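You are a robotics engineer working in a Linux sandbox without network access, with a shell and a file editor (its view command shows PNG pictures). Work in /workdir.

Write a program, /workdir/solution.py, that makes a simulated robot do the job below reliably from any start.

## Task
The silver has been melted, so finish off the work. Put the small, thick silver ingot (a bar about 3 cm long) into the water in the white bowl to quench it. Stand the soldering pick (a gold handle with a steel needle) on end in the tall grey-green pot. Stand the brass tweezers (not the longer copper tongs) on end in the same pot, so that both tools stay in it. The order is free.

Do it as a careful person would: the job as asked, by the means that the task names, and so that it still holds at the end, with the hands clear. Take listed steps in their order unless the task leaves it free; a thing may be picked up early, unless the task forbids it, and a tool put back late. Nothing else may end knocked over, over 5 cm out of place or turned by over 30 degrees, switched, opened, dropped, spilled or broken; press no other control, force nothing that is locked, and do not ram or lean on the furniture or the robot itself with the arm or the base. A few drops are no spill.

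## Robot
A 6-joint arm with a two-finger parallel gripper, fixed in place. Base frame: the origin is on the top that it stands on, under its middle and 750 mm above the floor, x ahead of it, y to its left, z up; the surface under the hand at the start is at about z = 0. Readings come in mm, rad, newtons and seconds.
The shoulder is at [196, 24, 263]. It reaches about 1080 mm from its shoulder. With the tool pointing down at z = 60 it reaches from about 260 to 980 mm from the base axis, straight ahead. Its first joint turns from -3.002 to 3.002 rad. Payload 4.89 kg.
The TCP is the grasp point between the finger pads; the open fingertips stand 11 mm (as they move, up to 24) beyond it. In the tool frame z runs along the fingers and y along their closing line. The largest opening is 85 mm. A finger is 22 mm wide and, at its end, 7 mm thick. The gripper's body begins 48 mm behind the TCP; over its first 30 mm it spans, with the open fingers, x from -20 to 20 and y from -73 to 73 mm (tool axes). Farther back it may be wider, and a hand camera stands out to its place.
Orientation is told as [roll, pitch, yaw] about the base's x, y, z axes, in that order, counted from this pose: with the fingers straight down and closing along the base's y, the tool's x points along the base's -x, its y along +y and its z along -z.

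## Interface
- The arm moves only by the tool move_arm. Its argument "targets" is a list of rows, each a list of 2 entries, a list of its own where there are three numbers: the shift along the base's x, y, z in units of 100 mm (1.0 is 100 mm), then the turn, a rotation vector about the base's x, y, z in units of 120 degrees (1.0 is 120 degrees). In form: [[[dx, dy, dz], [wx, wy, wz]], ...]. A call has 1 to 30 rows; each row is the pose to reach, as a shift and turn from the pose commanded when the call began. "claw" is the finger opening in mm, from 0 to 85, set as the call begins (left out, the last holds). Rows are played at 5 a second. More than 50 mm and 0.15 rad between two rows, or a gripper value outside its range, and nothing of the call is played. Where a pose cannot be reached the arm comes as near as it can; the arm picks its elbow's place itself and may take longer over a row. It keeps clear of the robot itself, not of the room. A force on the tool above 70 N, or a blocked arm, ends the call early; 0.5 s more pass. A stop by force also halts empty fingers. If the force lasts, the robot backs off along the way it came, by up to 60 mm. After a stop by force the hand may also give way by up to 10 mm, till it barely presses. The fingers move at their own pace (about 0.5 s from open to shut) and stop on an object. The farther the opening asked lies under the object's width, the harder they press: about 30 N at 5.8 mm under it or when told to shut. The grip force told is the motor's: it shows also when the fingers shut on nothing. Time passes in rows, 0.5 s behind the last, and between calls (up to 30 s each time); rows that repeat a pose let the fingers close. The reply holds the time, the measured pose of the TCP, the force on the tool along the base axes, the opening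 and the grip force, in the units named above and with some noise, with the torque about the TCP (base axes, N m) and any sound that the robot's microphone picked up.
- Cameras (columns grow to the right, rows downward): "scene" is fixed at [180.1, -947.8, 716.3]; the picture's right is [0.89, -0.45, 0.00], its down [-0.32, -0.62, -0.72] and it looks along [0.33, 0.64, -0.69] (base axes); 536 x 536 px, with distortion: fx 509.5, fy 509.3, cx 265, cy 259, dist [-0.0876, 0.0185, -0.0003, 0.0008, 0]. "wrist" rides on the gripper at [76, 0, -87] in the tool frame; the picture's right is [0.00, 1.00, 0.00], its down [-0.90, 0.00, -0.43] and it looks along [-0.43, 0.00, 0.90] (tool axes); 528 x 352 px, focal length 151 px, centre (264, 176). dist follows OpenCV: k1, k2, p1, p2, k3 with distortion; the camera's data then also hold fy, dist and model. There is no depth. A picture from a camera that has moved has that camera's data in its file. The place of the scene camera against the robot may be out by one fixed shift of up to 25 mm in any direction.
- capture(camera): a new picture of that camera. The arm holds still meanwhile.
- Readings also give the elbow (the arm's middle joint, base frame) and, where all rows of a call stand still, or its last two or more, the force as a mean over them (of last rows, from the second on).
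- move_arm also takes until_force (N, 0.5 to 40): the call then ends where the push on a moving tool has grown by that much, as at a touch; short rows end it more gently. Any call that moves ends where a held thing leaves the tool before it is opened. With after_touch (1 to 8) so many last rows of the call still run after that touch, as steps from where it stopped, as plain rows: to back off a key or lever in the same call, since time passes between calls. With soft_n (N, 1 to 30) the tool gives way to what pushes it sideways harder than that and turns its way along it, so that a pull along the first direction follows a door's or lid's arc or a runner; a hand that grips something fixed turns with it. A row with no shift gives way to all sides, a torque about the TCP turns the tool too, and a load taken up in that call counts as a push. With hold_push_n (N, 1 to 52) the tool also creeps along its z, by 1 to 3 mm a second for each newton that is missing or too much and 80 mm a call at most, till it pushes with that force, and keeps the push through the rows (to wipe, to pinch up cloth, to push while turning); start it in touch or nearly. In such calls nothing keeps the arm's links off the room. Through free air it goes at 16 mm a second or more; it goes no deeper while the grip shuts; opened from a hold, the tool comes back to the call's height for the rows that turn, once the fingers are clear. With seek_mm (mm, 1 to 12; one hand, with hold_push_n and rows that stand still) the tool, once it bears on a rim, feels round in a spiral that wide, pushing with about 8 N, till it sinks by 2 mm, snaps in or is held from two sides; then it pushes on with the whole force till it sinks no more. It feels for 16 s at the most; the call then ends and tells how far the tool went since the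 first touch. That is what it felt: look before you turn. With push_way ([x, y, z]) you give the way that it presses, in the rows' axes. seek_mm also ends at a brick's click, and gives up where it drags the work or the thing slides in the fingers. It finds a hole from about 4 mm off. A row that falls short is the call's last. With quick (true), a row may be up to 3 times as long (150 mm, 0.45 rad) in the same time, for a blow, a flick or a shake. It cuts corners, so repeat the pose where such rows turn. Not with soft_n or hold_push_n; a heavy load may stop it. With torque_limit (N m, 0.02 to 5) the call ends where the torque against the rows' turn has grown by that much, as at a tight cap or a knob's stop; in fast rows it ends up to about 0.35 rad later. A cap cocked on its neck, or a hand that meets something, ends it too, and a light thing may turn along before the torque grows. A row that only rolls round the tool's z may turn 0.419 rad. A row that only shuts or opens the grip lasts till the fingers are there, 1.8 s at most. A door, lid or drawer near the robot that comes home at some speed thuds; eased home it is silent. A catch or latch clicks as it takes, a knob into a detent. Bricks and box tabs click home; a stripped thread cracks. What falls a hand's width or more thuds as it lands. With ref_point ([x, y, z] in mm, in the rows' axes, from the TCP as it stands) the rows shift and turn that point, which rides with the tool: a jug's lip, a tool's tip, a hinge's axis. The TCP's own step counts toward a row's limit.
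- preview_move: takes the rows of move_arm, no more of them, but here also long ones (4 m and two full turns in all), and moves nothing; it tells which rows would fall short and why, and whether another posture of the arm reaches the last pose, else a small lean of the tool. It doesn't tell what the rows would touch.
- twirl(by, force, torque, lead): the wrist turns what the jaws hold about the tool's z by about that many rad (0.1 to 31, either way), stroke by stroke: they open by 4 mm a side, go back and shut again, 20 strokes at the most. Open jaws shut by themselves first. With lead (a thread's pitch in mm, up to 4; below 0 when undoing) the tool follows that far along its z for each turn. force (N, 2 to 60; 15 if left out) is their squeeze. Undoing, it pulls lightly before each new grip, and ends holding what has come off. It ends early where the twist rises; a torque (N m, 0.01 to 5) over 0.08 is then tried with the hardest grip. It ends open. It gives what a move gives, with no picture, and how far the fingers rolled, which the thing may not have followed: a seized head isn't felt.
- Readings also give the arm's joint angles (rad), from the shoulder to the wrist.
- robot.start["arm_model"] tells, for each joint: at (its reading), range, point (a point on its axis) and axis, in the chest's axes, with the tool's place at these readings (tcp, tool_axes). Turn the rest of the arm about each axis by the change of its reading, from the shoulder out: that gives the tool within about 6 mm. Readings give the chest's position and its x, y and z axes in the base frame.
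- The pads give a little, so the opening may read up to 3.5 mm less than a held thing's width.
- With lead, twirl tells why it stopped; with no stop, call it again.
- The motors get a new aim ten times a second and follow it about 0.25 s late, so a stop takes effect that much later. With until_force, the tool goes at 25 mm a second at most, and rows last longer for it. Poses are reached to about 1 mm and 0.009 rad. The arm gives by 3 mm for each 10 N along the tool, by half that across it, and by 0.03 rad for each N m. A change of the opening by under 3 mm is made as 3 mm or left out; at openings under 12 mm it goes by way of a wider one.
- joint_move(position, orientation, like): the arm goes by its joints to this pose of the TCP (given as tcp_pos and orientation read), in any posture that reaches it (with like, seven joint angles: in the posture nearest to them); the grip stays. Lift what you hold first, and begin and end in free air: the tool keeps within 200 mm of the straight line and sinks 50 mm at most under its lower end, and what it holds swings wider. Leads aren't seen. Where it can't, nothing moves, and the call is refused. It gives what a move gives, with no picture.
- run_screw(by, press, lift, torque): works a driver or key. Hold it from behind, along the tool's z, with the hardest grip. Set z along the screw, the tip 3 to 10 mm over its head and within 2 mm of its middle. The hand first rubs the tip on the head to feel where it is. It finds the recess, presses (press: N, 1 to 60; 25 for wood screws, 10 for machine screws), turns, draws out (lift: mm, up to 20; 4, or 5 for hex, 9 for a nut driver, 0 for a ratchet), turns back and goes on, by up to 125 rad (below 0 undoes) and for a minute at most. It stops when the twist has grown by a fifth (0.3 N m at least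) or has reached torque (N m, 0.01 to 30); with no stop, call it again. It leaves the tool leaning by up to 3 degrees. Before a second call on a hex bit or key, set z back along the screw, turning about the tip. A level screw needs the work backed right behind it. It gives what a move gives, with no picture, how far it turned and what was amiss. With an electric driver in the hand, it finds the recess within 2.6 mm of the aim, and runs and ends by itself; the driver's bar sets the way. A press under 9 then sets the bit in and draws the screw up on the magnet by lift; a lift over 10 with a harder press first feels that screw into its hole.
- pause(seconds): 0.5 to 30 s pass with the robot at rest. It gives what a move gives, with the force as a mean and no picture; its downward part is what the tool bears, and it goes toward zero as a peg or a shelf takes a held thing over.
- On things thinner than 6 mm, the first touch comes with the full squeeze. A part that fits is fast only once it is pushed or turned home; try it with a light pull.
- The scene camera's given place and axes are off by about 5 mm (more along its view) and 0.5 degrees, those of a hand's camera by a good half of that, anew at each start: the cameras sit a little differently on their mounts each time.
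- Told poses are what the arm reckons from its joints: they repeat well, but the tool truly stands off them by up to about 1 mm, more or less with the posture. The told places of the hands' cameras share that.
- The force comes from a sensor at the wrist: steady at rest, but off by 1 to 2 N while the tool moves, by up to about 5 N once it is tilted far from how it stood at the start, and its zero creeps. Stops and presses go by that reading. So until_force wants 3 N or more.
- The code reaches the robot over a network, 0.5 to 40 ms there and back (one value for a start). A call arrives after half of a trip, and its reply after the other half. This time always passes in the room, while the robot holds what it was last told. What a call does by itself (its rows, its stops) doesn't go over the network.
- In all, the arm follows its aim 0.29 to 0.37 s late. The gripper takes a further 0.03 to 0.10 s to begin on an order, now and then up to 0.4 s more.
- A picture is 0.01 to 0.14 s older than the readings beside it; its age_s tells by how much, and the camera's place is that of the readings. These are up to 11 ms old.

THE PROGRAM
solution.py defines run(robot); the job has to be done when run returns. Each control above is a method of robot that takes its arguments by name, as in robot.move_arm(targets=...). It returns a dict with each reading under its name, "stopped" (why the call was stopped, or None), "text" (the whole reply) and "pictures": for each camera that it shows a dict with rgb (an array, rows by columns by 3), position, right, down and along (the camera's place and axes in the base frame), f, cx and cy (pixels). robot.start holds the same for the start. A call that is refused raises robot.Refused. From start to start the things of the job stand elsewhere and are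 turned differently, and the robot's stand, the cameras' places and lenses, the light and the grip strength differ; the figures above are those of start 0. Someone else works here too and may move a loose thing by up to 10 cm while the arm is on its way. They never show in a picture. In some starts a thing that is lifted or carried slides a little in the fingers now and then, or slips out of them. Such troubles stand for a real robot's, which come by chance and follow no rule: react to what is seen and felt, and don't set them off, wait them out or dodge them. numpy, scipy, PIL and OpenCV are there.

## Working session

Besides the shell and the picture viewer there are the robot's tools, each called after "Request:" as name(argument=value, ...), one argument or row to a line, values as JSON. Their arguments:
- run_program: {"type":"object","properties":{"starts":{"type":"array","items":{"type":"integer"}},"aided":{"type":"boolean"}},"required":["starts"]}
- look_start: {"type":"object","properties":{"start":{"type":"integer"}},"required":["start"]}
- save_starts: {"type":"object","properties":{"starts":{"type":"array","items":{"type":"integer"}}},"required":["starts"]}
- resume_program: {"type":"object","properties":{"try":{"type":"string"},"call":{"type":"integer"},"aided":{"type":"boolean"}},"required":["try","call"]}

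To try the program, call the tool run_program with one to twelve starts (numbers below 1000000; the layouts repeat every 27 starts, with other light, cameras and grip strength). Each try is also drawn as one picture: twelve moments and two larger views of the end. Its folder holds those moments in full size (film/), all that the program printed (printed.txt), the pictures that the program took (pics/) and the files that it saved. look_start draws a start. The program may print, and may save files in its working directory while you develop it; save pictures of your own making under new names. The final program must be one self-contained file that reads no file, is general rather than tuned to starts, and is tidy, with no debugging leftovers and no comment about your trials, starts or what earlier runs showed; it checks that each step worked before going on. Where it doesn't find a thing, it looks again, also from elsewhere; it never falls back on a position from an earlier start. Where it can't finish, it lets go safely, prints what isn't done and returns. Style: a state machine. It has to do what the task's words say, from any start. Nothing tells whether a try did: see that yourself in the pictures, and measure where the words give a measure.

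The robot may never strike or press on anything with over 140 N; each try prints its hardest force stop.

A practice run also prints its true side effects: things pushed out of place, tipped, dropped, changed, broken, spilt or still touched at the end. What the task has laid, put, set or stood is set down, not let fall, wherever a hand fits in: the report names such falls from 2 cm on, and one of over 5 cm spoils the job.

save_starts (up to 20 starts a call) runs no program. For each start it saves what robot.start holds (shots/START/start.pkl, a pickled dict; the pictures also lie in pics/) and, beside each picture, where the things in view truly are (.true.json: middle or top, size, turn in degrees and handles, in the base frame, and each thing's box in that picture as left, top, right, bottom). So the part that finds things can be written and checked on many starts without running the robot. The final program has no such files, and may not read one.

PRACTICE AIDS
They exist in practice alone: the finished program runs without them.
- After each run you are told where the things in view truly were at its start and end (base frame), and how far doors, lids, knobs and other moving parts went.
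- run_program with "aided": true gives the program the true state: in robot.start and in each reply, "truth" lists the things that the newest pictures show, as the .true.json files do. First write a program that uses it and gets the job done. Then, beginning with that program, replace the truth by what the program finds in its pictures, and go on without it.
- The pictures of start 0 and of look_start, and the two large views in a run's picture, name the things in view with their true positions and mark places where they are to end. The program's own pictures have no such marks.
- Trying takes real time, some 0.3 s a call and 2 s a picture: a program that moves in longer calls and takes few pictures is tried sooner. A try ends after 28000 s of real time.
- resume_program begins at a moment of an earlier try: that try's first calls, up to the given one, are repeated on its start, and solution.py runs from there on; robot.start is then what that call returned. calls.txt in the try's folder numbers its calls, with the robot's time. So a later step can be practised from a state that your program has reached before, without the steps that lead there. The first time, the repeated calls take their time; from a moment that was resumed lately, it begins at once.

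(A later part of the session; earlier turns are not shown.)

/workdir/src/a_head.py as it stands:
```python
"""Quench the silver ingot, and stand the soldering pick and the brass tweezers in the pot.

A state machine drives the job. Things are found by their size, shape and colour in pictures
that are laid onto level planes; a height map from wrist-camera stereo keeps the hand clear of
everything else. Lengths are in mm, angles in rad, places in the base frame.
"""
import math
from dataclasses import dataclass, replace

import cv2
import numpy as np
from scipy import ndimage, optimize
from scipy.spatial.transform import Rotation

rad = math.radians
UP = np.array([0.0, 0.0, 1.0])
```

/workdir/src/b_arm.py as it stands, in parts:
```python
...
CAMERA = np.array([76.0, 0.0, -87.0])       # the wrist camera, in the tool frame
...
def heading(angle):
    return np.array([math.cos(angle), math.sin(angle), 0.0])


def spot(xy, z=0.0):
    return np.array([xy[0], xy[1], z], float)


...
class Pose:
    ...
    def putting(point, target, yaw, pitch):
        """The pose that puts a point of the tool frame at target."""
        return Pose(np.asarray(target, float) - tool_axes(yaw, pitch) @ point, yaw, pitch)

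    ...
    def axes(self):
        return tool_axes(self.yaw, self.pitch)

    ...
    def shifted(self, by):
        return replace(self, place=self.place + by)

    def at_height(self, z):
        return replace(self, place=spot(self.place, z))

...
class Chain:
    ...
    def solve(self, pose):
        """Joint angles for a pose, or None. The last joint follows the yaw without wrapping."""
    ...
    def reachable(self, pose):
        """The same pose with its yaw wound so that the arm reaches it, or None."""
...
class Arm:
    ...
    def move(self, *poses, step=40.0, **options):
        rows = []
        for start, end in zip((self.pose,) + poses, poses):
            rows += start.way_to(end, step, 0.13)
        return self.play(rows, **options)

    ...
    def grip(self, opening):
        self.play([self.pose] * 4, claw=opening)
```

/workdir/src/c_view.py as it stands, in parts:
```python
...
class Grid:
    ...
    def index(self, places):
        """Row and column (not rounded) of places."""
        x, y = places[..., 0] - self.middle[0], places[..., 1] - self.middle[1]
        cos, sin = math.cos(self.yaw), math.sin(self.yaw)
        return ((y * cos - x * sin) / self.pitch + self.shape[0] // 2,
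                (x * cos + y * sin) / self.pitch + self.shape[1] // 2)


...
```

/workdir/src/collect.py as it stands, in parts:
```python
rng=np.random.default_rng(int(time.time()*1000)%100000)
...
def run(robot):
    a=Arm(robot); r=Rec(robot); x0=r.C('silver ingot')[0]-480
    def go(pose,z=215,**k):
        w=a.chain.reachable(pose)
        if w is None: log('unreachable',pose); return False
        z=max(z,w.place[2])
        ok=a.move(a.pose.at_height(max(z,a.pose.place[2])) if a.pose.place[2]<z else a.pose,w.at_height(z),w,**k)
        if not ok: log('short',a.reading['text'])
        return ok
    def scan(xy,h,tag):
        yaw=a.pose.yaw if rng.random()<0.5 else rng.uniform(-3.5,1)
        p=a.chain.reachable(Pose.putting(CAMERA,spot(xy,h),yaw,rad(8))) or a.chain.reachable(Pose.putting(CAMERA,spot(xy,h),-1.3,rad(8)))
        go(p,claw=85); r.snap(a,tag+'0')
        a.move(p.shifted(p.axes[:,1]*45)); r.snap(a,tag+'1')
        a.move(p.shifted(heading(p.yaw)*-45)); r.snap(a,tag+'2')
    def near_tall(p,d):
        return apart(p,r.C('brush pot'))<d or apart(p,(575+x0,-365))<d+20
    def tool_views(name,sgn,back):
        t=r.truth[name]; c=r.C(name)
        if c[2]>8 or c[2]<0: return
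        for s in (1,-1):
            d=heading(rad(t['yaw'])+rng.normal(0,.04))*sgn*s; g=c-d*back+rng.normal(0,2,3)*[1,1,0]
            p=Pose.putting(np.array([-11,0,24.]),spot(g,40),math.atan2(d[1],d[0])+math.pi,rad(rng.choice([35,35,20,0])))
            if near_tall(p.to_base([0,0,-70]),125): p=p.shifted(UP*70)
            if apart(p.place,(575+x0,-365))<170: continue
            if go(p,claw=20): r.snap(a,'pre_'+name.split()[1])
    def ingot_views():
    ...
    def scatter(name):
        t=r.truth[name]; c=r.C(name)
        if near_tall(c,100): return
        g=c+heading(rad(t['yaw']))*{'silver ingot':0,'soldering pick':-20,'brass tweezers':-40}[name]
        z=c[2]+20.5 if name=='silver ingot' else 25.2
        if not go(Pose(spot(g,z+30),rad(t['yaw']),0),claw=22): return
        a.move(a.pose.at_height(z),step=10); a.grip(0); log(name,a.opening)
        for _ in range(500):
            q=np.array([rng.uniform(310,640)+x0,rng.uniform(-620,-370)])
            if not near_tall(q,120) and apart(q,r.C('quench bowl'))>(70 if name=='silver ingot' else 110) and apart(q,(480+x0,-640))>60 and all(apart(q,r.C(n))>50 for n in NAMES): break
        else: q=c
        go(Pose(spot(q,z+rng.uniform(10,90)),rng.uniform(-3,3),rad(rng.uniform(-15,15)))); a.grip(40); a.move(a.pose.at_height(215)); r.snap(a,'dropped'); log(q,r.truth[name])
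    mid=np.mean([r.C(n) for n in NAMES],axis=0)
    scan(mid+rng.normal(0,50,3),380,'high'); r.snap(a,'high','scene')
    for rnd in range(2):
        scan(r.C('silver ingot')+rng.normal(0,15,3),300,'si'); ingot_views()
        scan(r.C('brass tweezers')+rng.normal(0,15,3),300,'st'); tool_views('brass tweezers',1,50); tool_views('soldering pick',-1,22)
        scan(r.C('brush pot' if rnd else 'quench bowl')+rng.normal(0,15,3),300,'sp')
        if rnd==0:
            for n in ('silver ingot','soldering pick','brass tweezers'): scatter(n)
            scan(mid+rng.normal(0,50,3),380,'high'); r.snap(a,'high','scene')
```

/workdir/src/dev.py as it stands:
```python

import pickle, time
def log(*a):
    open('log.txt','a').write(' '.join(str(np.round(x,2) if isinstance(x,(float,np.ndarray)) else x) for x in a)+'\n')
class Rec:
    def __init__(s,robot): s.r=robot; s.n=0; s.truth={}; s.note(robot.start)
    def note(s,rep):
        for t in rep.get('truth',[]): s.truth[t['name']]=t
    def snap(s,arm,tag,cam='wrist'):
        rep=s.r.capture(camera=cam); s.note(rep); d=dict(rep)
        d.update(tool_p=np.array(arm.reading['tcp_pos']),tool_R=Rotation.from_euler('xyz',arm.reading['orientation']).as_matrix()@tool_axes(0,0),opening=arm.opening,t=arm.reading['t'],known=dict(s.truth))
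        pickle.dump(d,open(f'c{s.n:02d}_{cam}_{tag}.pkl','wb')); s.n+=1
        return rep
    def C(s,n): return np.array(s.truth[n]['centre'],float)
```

View /workdir/tmp/a.png

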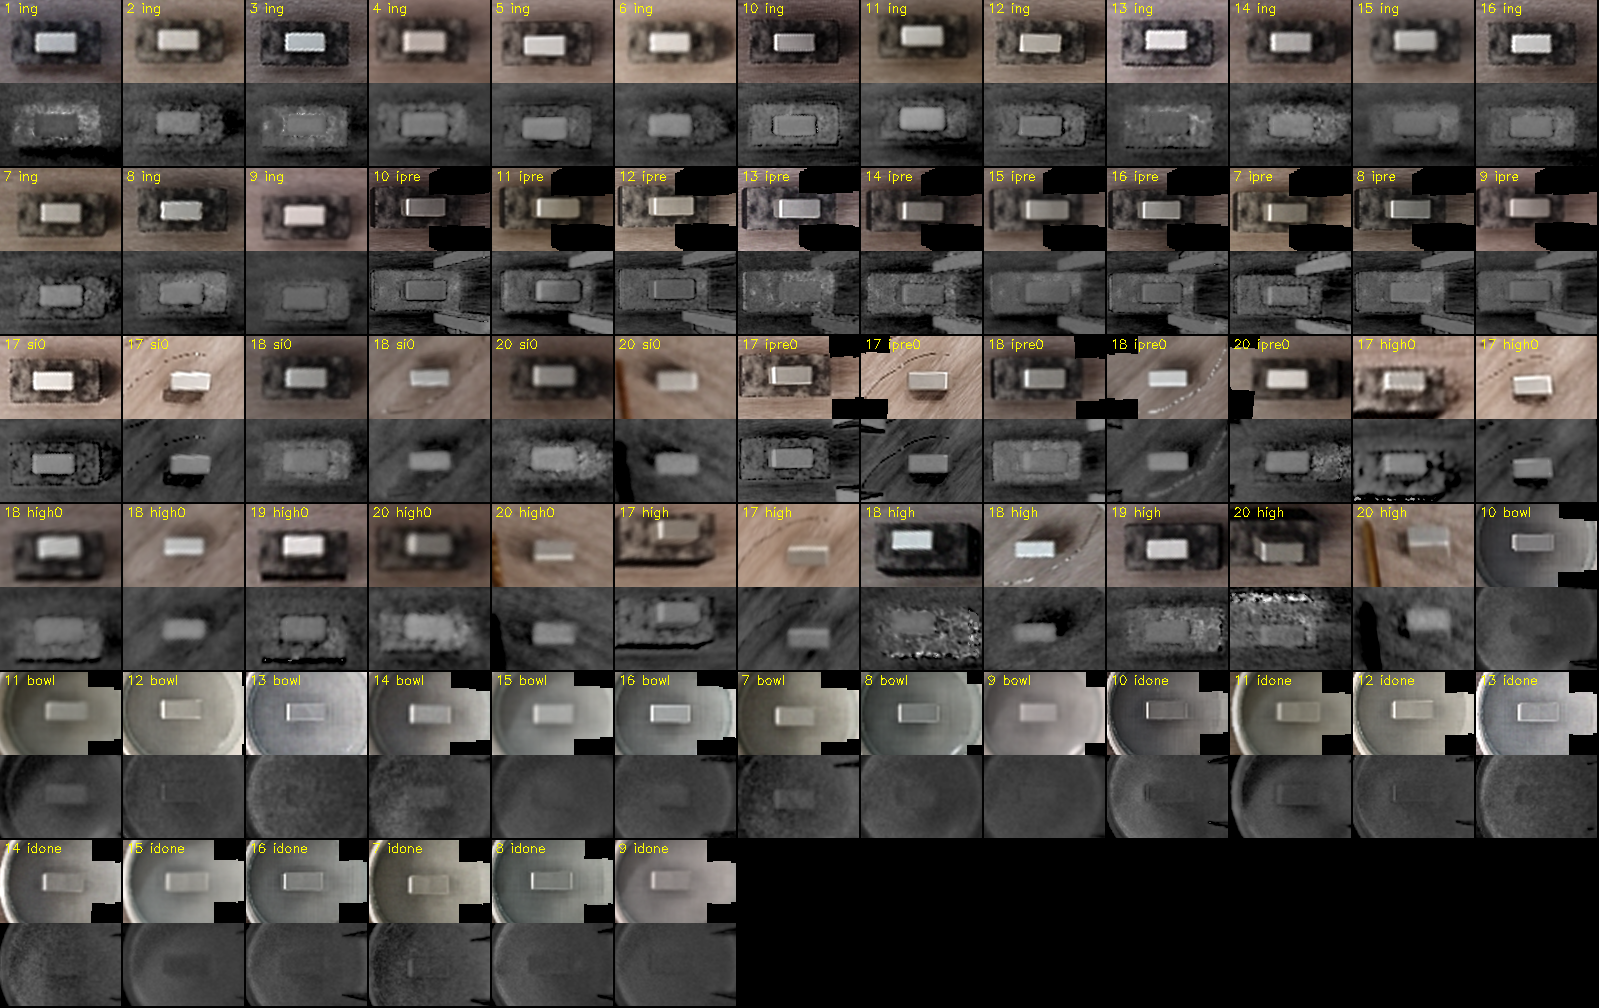

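```bash
cd /workdir; sed -i 's/-v.truth\["silver ingot"\]\["centre"\]\[0\]\*0//' tmp/ev.py; sed -i 's/abs(hit\[1\])>5 or abs(hit\[2\])>3.5/abs(hit[1])>8 or abs(hit[2])>6/' tmp/ev.py
export OMP_NUM_THREADS=1 OPENBLAS_NUM_THREADS=1
python tmp/ev.py t 100 $(for r in runs/00[56]*; do ls $r/*_pre.pkl | head -1; done) runs/007*/*pre_tw*;  python tmp/ev.py p 100 $(for r in runs/00[56]*; do ls $r/*_pre.pkl | tail -1; done) runs/007*/*pre_pi*; for k in t p i; do python tmp/ev.py $k 300 runs/007*/*high0* runs/007*/*s[it]0*; done
```

```text
006_start10/c14_pre [   0.74   -3.05    1.47 -179.6 ] 0.55@172,-564
006_start13/c14_pre [ 0.7  -4.16 -0.43  0.4 ] 0.65@230,-534
006_start14/c14_pre [   0.66   -5.92   -1.31 -179.6 ] 0.46@234,-519
006_start15/c14_pre [  0.66 -10.    -0.83 179.  ] 0.54@132,-523
006_start8/c14_pre [  0.73  -5.98   0.6  179.7 ] 0.51@223,-435
007_start17/c12_pre_tweezers [  0.72  -1.39   1.44 179.7 ] 0.49@168,-512
007_start17/c13_pre_tweezers [ 0.77 -9.94 -2.24  0.4 ] 0.78@271,-509
007_start17/c34_pre_tweezers [   0.5   -20.57   -1.58 -176.3 ] 0.61@291,-564
007_start18/c13_pre_tweezers [  0.66  -4.82   0.58 179.  ] 0.87@340,-535
007_start20/c13_pre_tweezers [ 0.73  0.04 -2.42  0.4 ] 0.87@284,-526
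007_start20/c32_pre_tweezers [  0.68 -23.44   0.53 177.7 ] 0.55@292,-300
25 n; hits 25 score pct [0.5  0.66 0.72 0.78] false pct [0.54 0.73 0.87] med [-3.1 -0.5  1.1] mad [2.8 1.1 0.7] t 2.16
006_start12/c25_pre [  0.59 -45.73  -3.08 179.8 ] 0.20@398,-507
007_start17/c15_pre_pick [  0.61 -46.01   1.82 179.8 ] 0.26@199,-524
27 n; hits 27 score pct [0.57 0.6  0.67 0.75] false pct [0.25 0.28 0.31] med [-2.8 -0.5 -0.1] mad [2.3 1.1 0.1] t 1.91
007_start17/c00_high0 [0.75 1.42 3.35 0.4 ] 0.88@280,-527
007_start17/c22_high0 None 0.85@310,-581
007_start18/c00_high0 None 0.80@337,-529
007_start18/c22_high0 None 0.78@387,-603
007_start19/c00_high0 None 0.84@436,-529
007_start20/c00_high0 [ 0.55 -5.61 -1.47  1.9 ] 0.74@288,-532
007_start20/c22_high0 None 0.83@423,-513
007_start17/c04_si0 None 0.77@286,-531
007_start17/c09_st0 [  0.67  -4.1    5.58 179.7 ] 0.89@282,-532
007_start17/c26_si0 None 0.88@301,-583
007_start17/c31_st0 [ 0.81 -3.34  4.36 -0.6 ] 0.89@300,-584
007_start18/c04_si0 None 0.79@338,-529
007_start18/c09_st0 [  0.61  -4.87  -0.2  179.7 ] 0.83@336,-529
007_start18/c26_si0 [  0.53 -11.13  -1.21 179.3 ] 0.83@387,-601
007_start18/c31_st0 [ 0.68  0.06 -0.12  2.1 ] 0.73@385,-599
007_start20/c04_si0 None 0.73@295,-534
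007_start20/c09_st0 [0.64 1.78 0.67 1.8 ] 0.81@284,-529
007_start20/c26_si0 None 0.73@425,-511
007_start20/c29_st0 [0.7  0.07 0.56 0.6 ] 0.70@421,-515
19 n; hits 9 score pct [0.53 0.55 0.67 0.81] false pct [0.81 0.88 0.89] med [-3.3  0.6  1.9] mad [3.4 1.8 1.5] t 4.7
007_start18/c22_high0 [  0.47  -3.38   1.16 179.4 ] 0.26@586,-276
007_start17/c04_si0 [ 0.45  6.65  1.99 -0.9 ] 0.49@458,-871
007_start18/c31_st0 [   0.49  -47.21    0.38 -177.  ] 0.28@439,-373
007_start20/c29_st0 [0.38 1.16 0.7  0.7 ] 0.31@240,-367
19 n; hits 19 score pct [0.38 0.42 0.53 0.72] false pct [0.27 0.41 0.49] med [-0.4  0.6 -0.1] mad [3.  1.4 0.5] t 5.21
007_start17/c00_high0 [ 0.76 -7.5   2.6   2.1 ] 0.72@506,-365
007_start17/c22_high0 [ 0.69 -2.62  5.17 -0.9 ] 0.68@307,-326
007_start18/c00_high0 [ 0.78 -0.9   0.9   0.  ] 0.78@562,-371
007_start18/c22_high0 [0.73 0.53 0.95 2.  ] 0.79@569,-366
007_start19/c00_high0 [ 0.81 -2.7  -0.2   0.  ] 0.75@659,-373
007_start20/c00_high0 [ 0.76 -1.2  -0.8   0.  ] 0.74@511,-379
007_start20/c22_high0 [0.71 1.07 4.19 0.2 ] 0.63@706,-639
007_start17/c04_si0 [ 0.85 -5.9   2.5   0.  ] 0.79@511,-376
007_start17/c09_st0 None 0.70@428,-634
007_start17/c26_si0 [ 0.72  5.15  2.36 -0.9 ] 0.74@524,-366
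007_start17/c31_st0 [ 0.64  6.26  2.08 -0.9 ] 0.67@185,-330
007_start18/c09_st0 None 0.62@235,-333
007_start18/c26_si0 [ 0.72 -0.03  1.13  2.  ] 0.77@572,-362
007_start18/c31_st0 [ 0.76  0.23  1.49 -0.1 ] 0.70@568,-373
007_start20/c04_si0 [ 0.81  0.2  -1.2   0.  ] 0.80@518,-387
007_start20/c26_si0 [ 0.73  1.36  3.67 -1.9 ] 0.71@515,-368
007_start20/c29_st0 [ 0.54  2.07  4.38 -4.  ] 0.58@164,-353
19 n; hits 17 score pct [0.54 0.67 0.76 0.85] false pct [0.71 0.79 0.8 ] med [-0.   2.1  0. ] mad [1.4 1.2 0.9] t 1.15
```

```bash
cd /workdir; python - <<'EOF'
s=open('src/collect.py').read()
old=s[s.index("    def scan(xy,h,tag):"):s.index("    def near_tall")]
new='''    def scan(xy,h,tag,yaw=None):
        if yaw is None: yaw=a.pose.yaw if rng.random()<0.5 else rng.uniform(-3.5,1)
        for pull in (1,.95,.9,.85,.8):
            for dy in (0,.6,-.6,1.2,-1.2,2,-2,3):
                p=a.chain.reachable(Pose.putting(CAMERA,spot(np.array(xy[:2])*pull,h),yaw+dy,rad(8)))
                if p and all(a.chain.solve(q) is not None for q in (p.shifted(p.axes[:,1]*45),p.shifted(heading(p.yaw)*-45))): break
                p=None
            if p: break
        go(p,claw=85); a.move(p); r.snap(a,tag+'0')
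        q=p.shifted(p.axes[:,1]*45); a.move(q,q); r.snap(a,tag+'1')
        q=p.shifted(heading(p.yaw)*-45); a.move(q,q); r.snap(a,tag+'2')
        return p
'''
s=s.replace(old,new)
s=s.replace("if go(p,claw=20): r.snap(a,'pre_'+name.split()[1])","if go(p,claw=36): a.move(a.pose); r.snap(a,'pre_'+name.split()[1])")
s=s.replace("go(Pose(spot(q,z+rng.uniform(10,90)),rng.uniform(-3,3),rad(rng.uniform(-15,15)))); a.grip(40); a.move(a.pose.at_height(215)); r.snap(a,'dropped'); log(q,r.truth[name])",
"gentle=rng.random()<0.6; go(Pose(spot(q,(z-(20 if name=='silver ingot' else 0))+(3 if gentle else rng.uniform(10,90))),rng.uniform(-3,3),0 if gentle else rad(rng.uniform(-15,15)))); a.grip(30); a.move(a.pose.at_height(215))")
s=s.replace("""    scan(mid+rng.normal(0,50,3),380,'high'); r.snap(a,'high','scene')
    for rnd""","""    mid=mid+rng.normal(0,40,3); p=scan(mid,360,'high',-2.4); scan(mid,360,'high',p.yaw+math.pi)
    for rnd""")
s=s.replace("scan(mid+rng.normal(0,50,3),380,'high'); r.snap(a,'high','scene')","scan(mid+rng.normal(0,50,3),360,'high'); scan(r.C('soldering pick')+rng.normal(0,15,3),280,'sk')")
s=s.replace(",300,'s",",280,'s").replace("def go(pose,z=215","def go(pose,z=200")
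s=s.replace("if not ok: log('short',a.reading['text'])","if not ok: log('short',a.reading['stopped'])")
open('src/collect.py','w').write(s)
EOF
cat src/a_head.py src/b_arm.py src/dev.py src/collect.py > solution.py; python -c "import solution"; tail -12 solution.py
```

```text
            if not near_tall(q,120) and apart(q,r.C('quench bowl'))>(70 if name=='silver ingot' else 110) and apart(q,(480+x0,-640))>60 and all(apart(q,r.C(n))>50 for n in NAMES): break
        else: q=c
        gentle=rng.random()<0.6; go(Pose(spot(q,(z-(20 if name=='silver ingot' else 0))+(3 if gentle else rng.uniform(10,90))),rng.uniform(-3,3),0 if gentle else rad(rng.uniform(-15,15)))); a.grip(30); a.move(a.pose.at_height(215))
    mid=np.mean([r.C(n) for n in NAMES],axis=0)
    mid=mid+rng.normal(0,40,3); p=scan(mid,360,'high',-2.4); scan(mid,360,'high',p.yaw+math.pi)
    for rnd in range(2):
        scan(r.C('silver ingot')+rng.normal(0,15,3),280,'si'); ingot_views()
        scan(r.C('brass tweezers')+rng.normal(0,15,3),280,'st'); tool_views('brass tweezers',1,50); tool_views('soldering pick',-1,22)
        scan(r.C('brush pot' if rnd else 'quench bowl')+rng.normal(0,15,3),280,'sp')
        if rnd==0:
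            for n in ('silver ingot','soldering pick','brass tweezers'): scatter(n)
            scan(mid+rng.normal(0,50,3),360,'high'); scan(r.C('soldering pick')+rng.normal(0,15,3),280,'sk')
```

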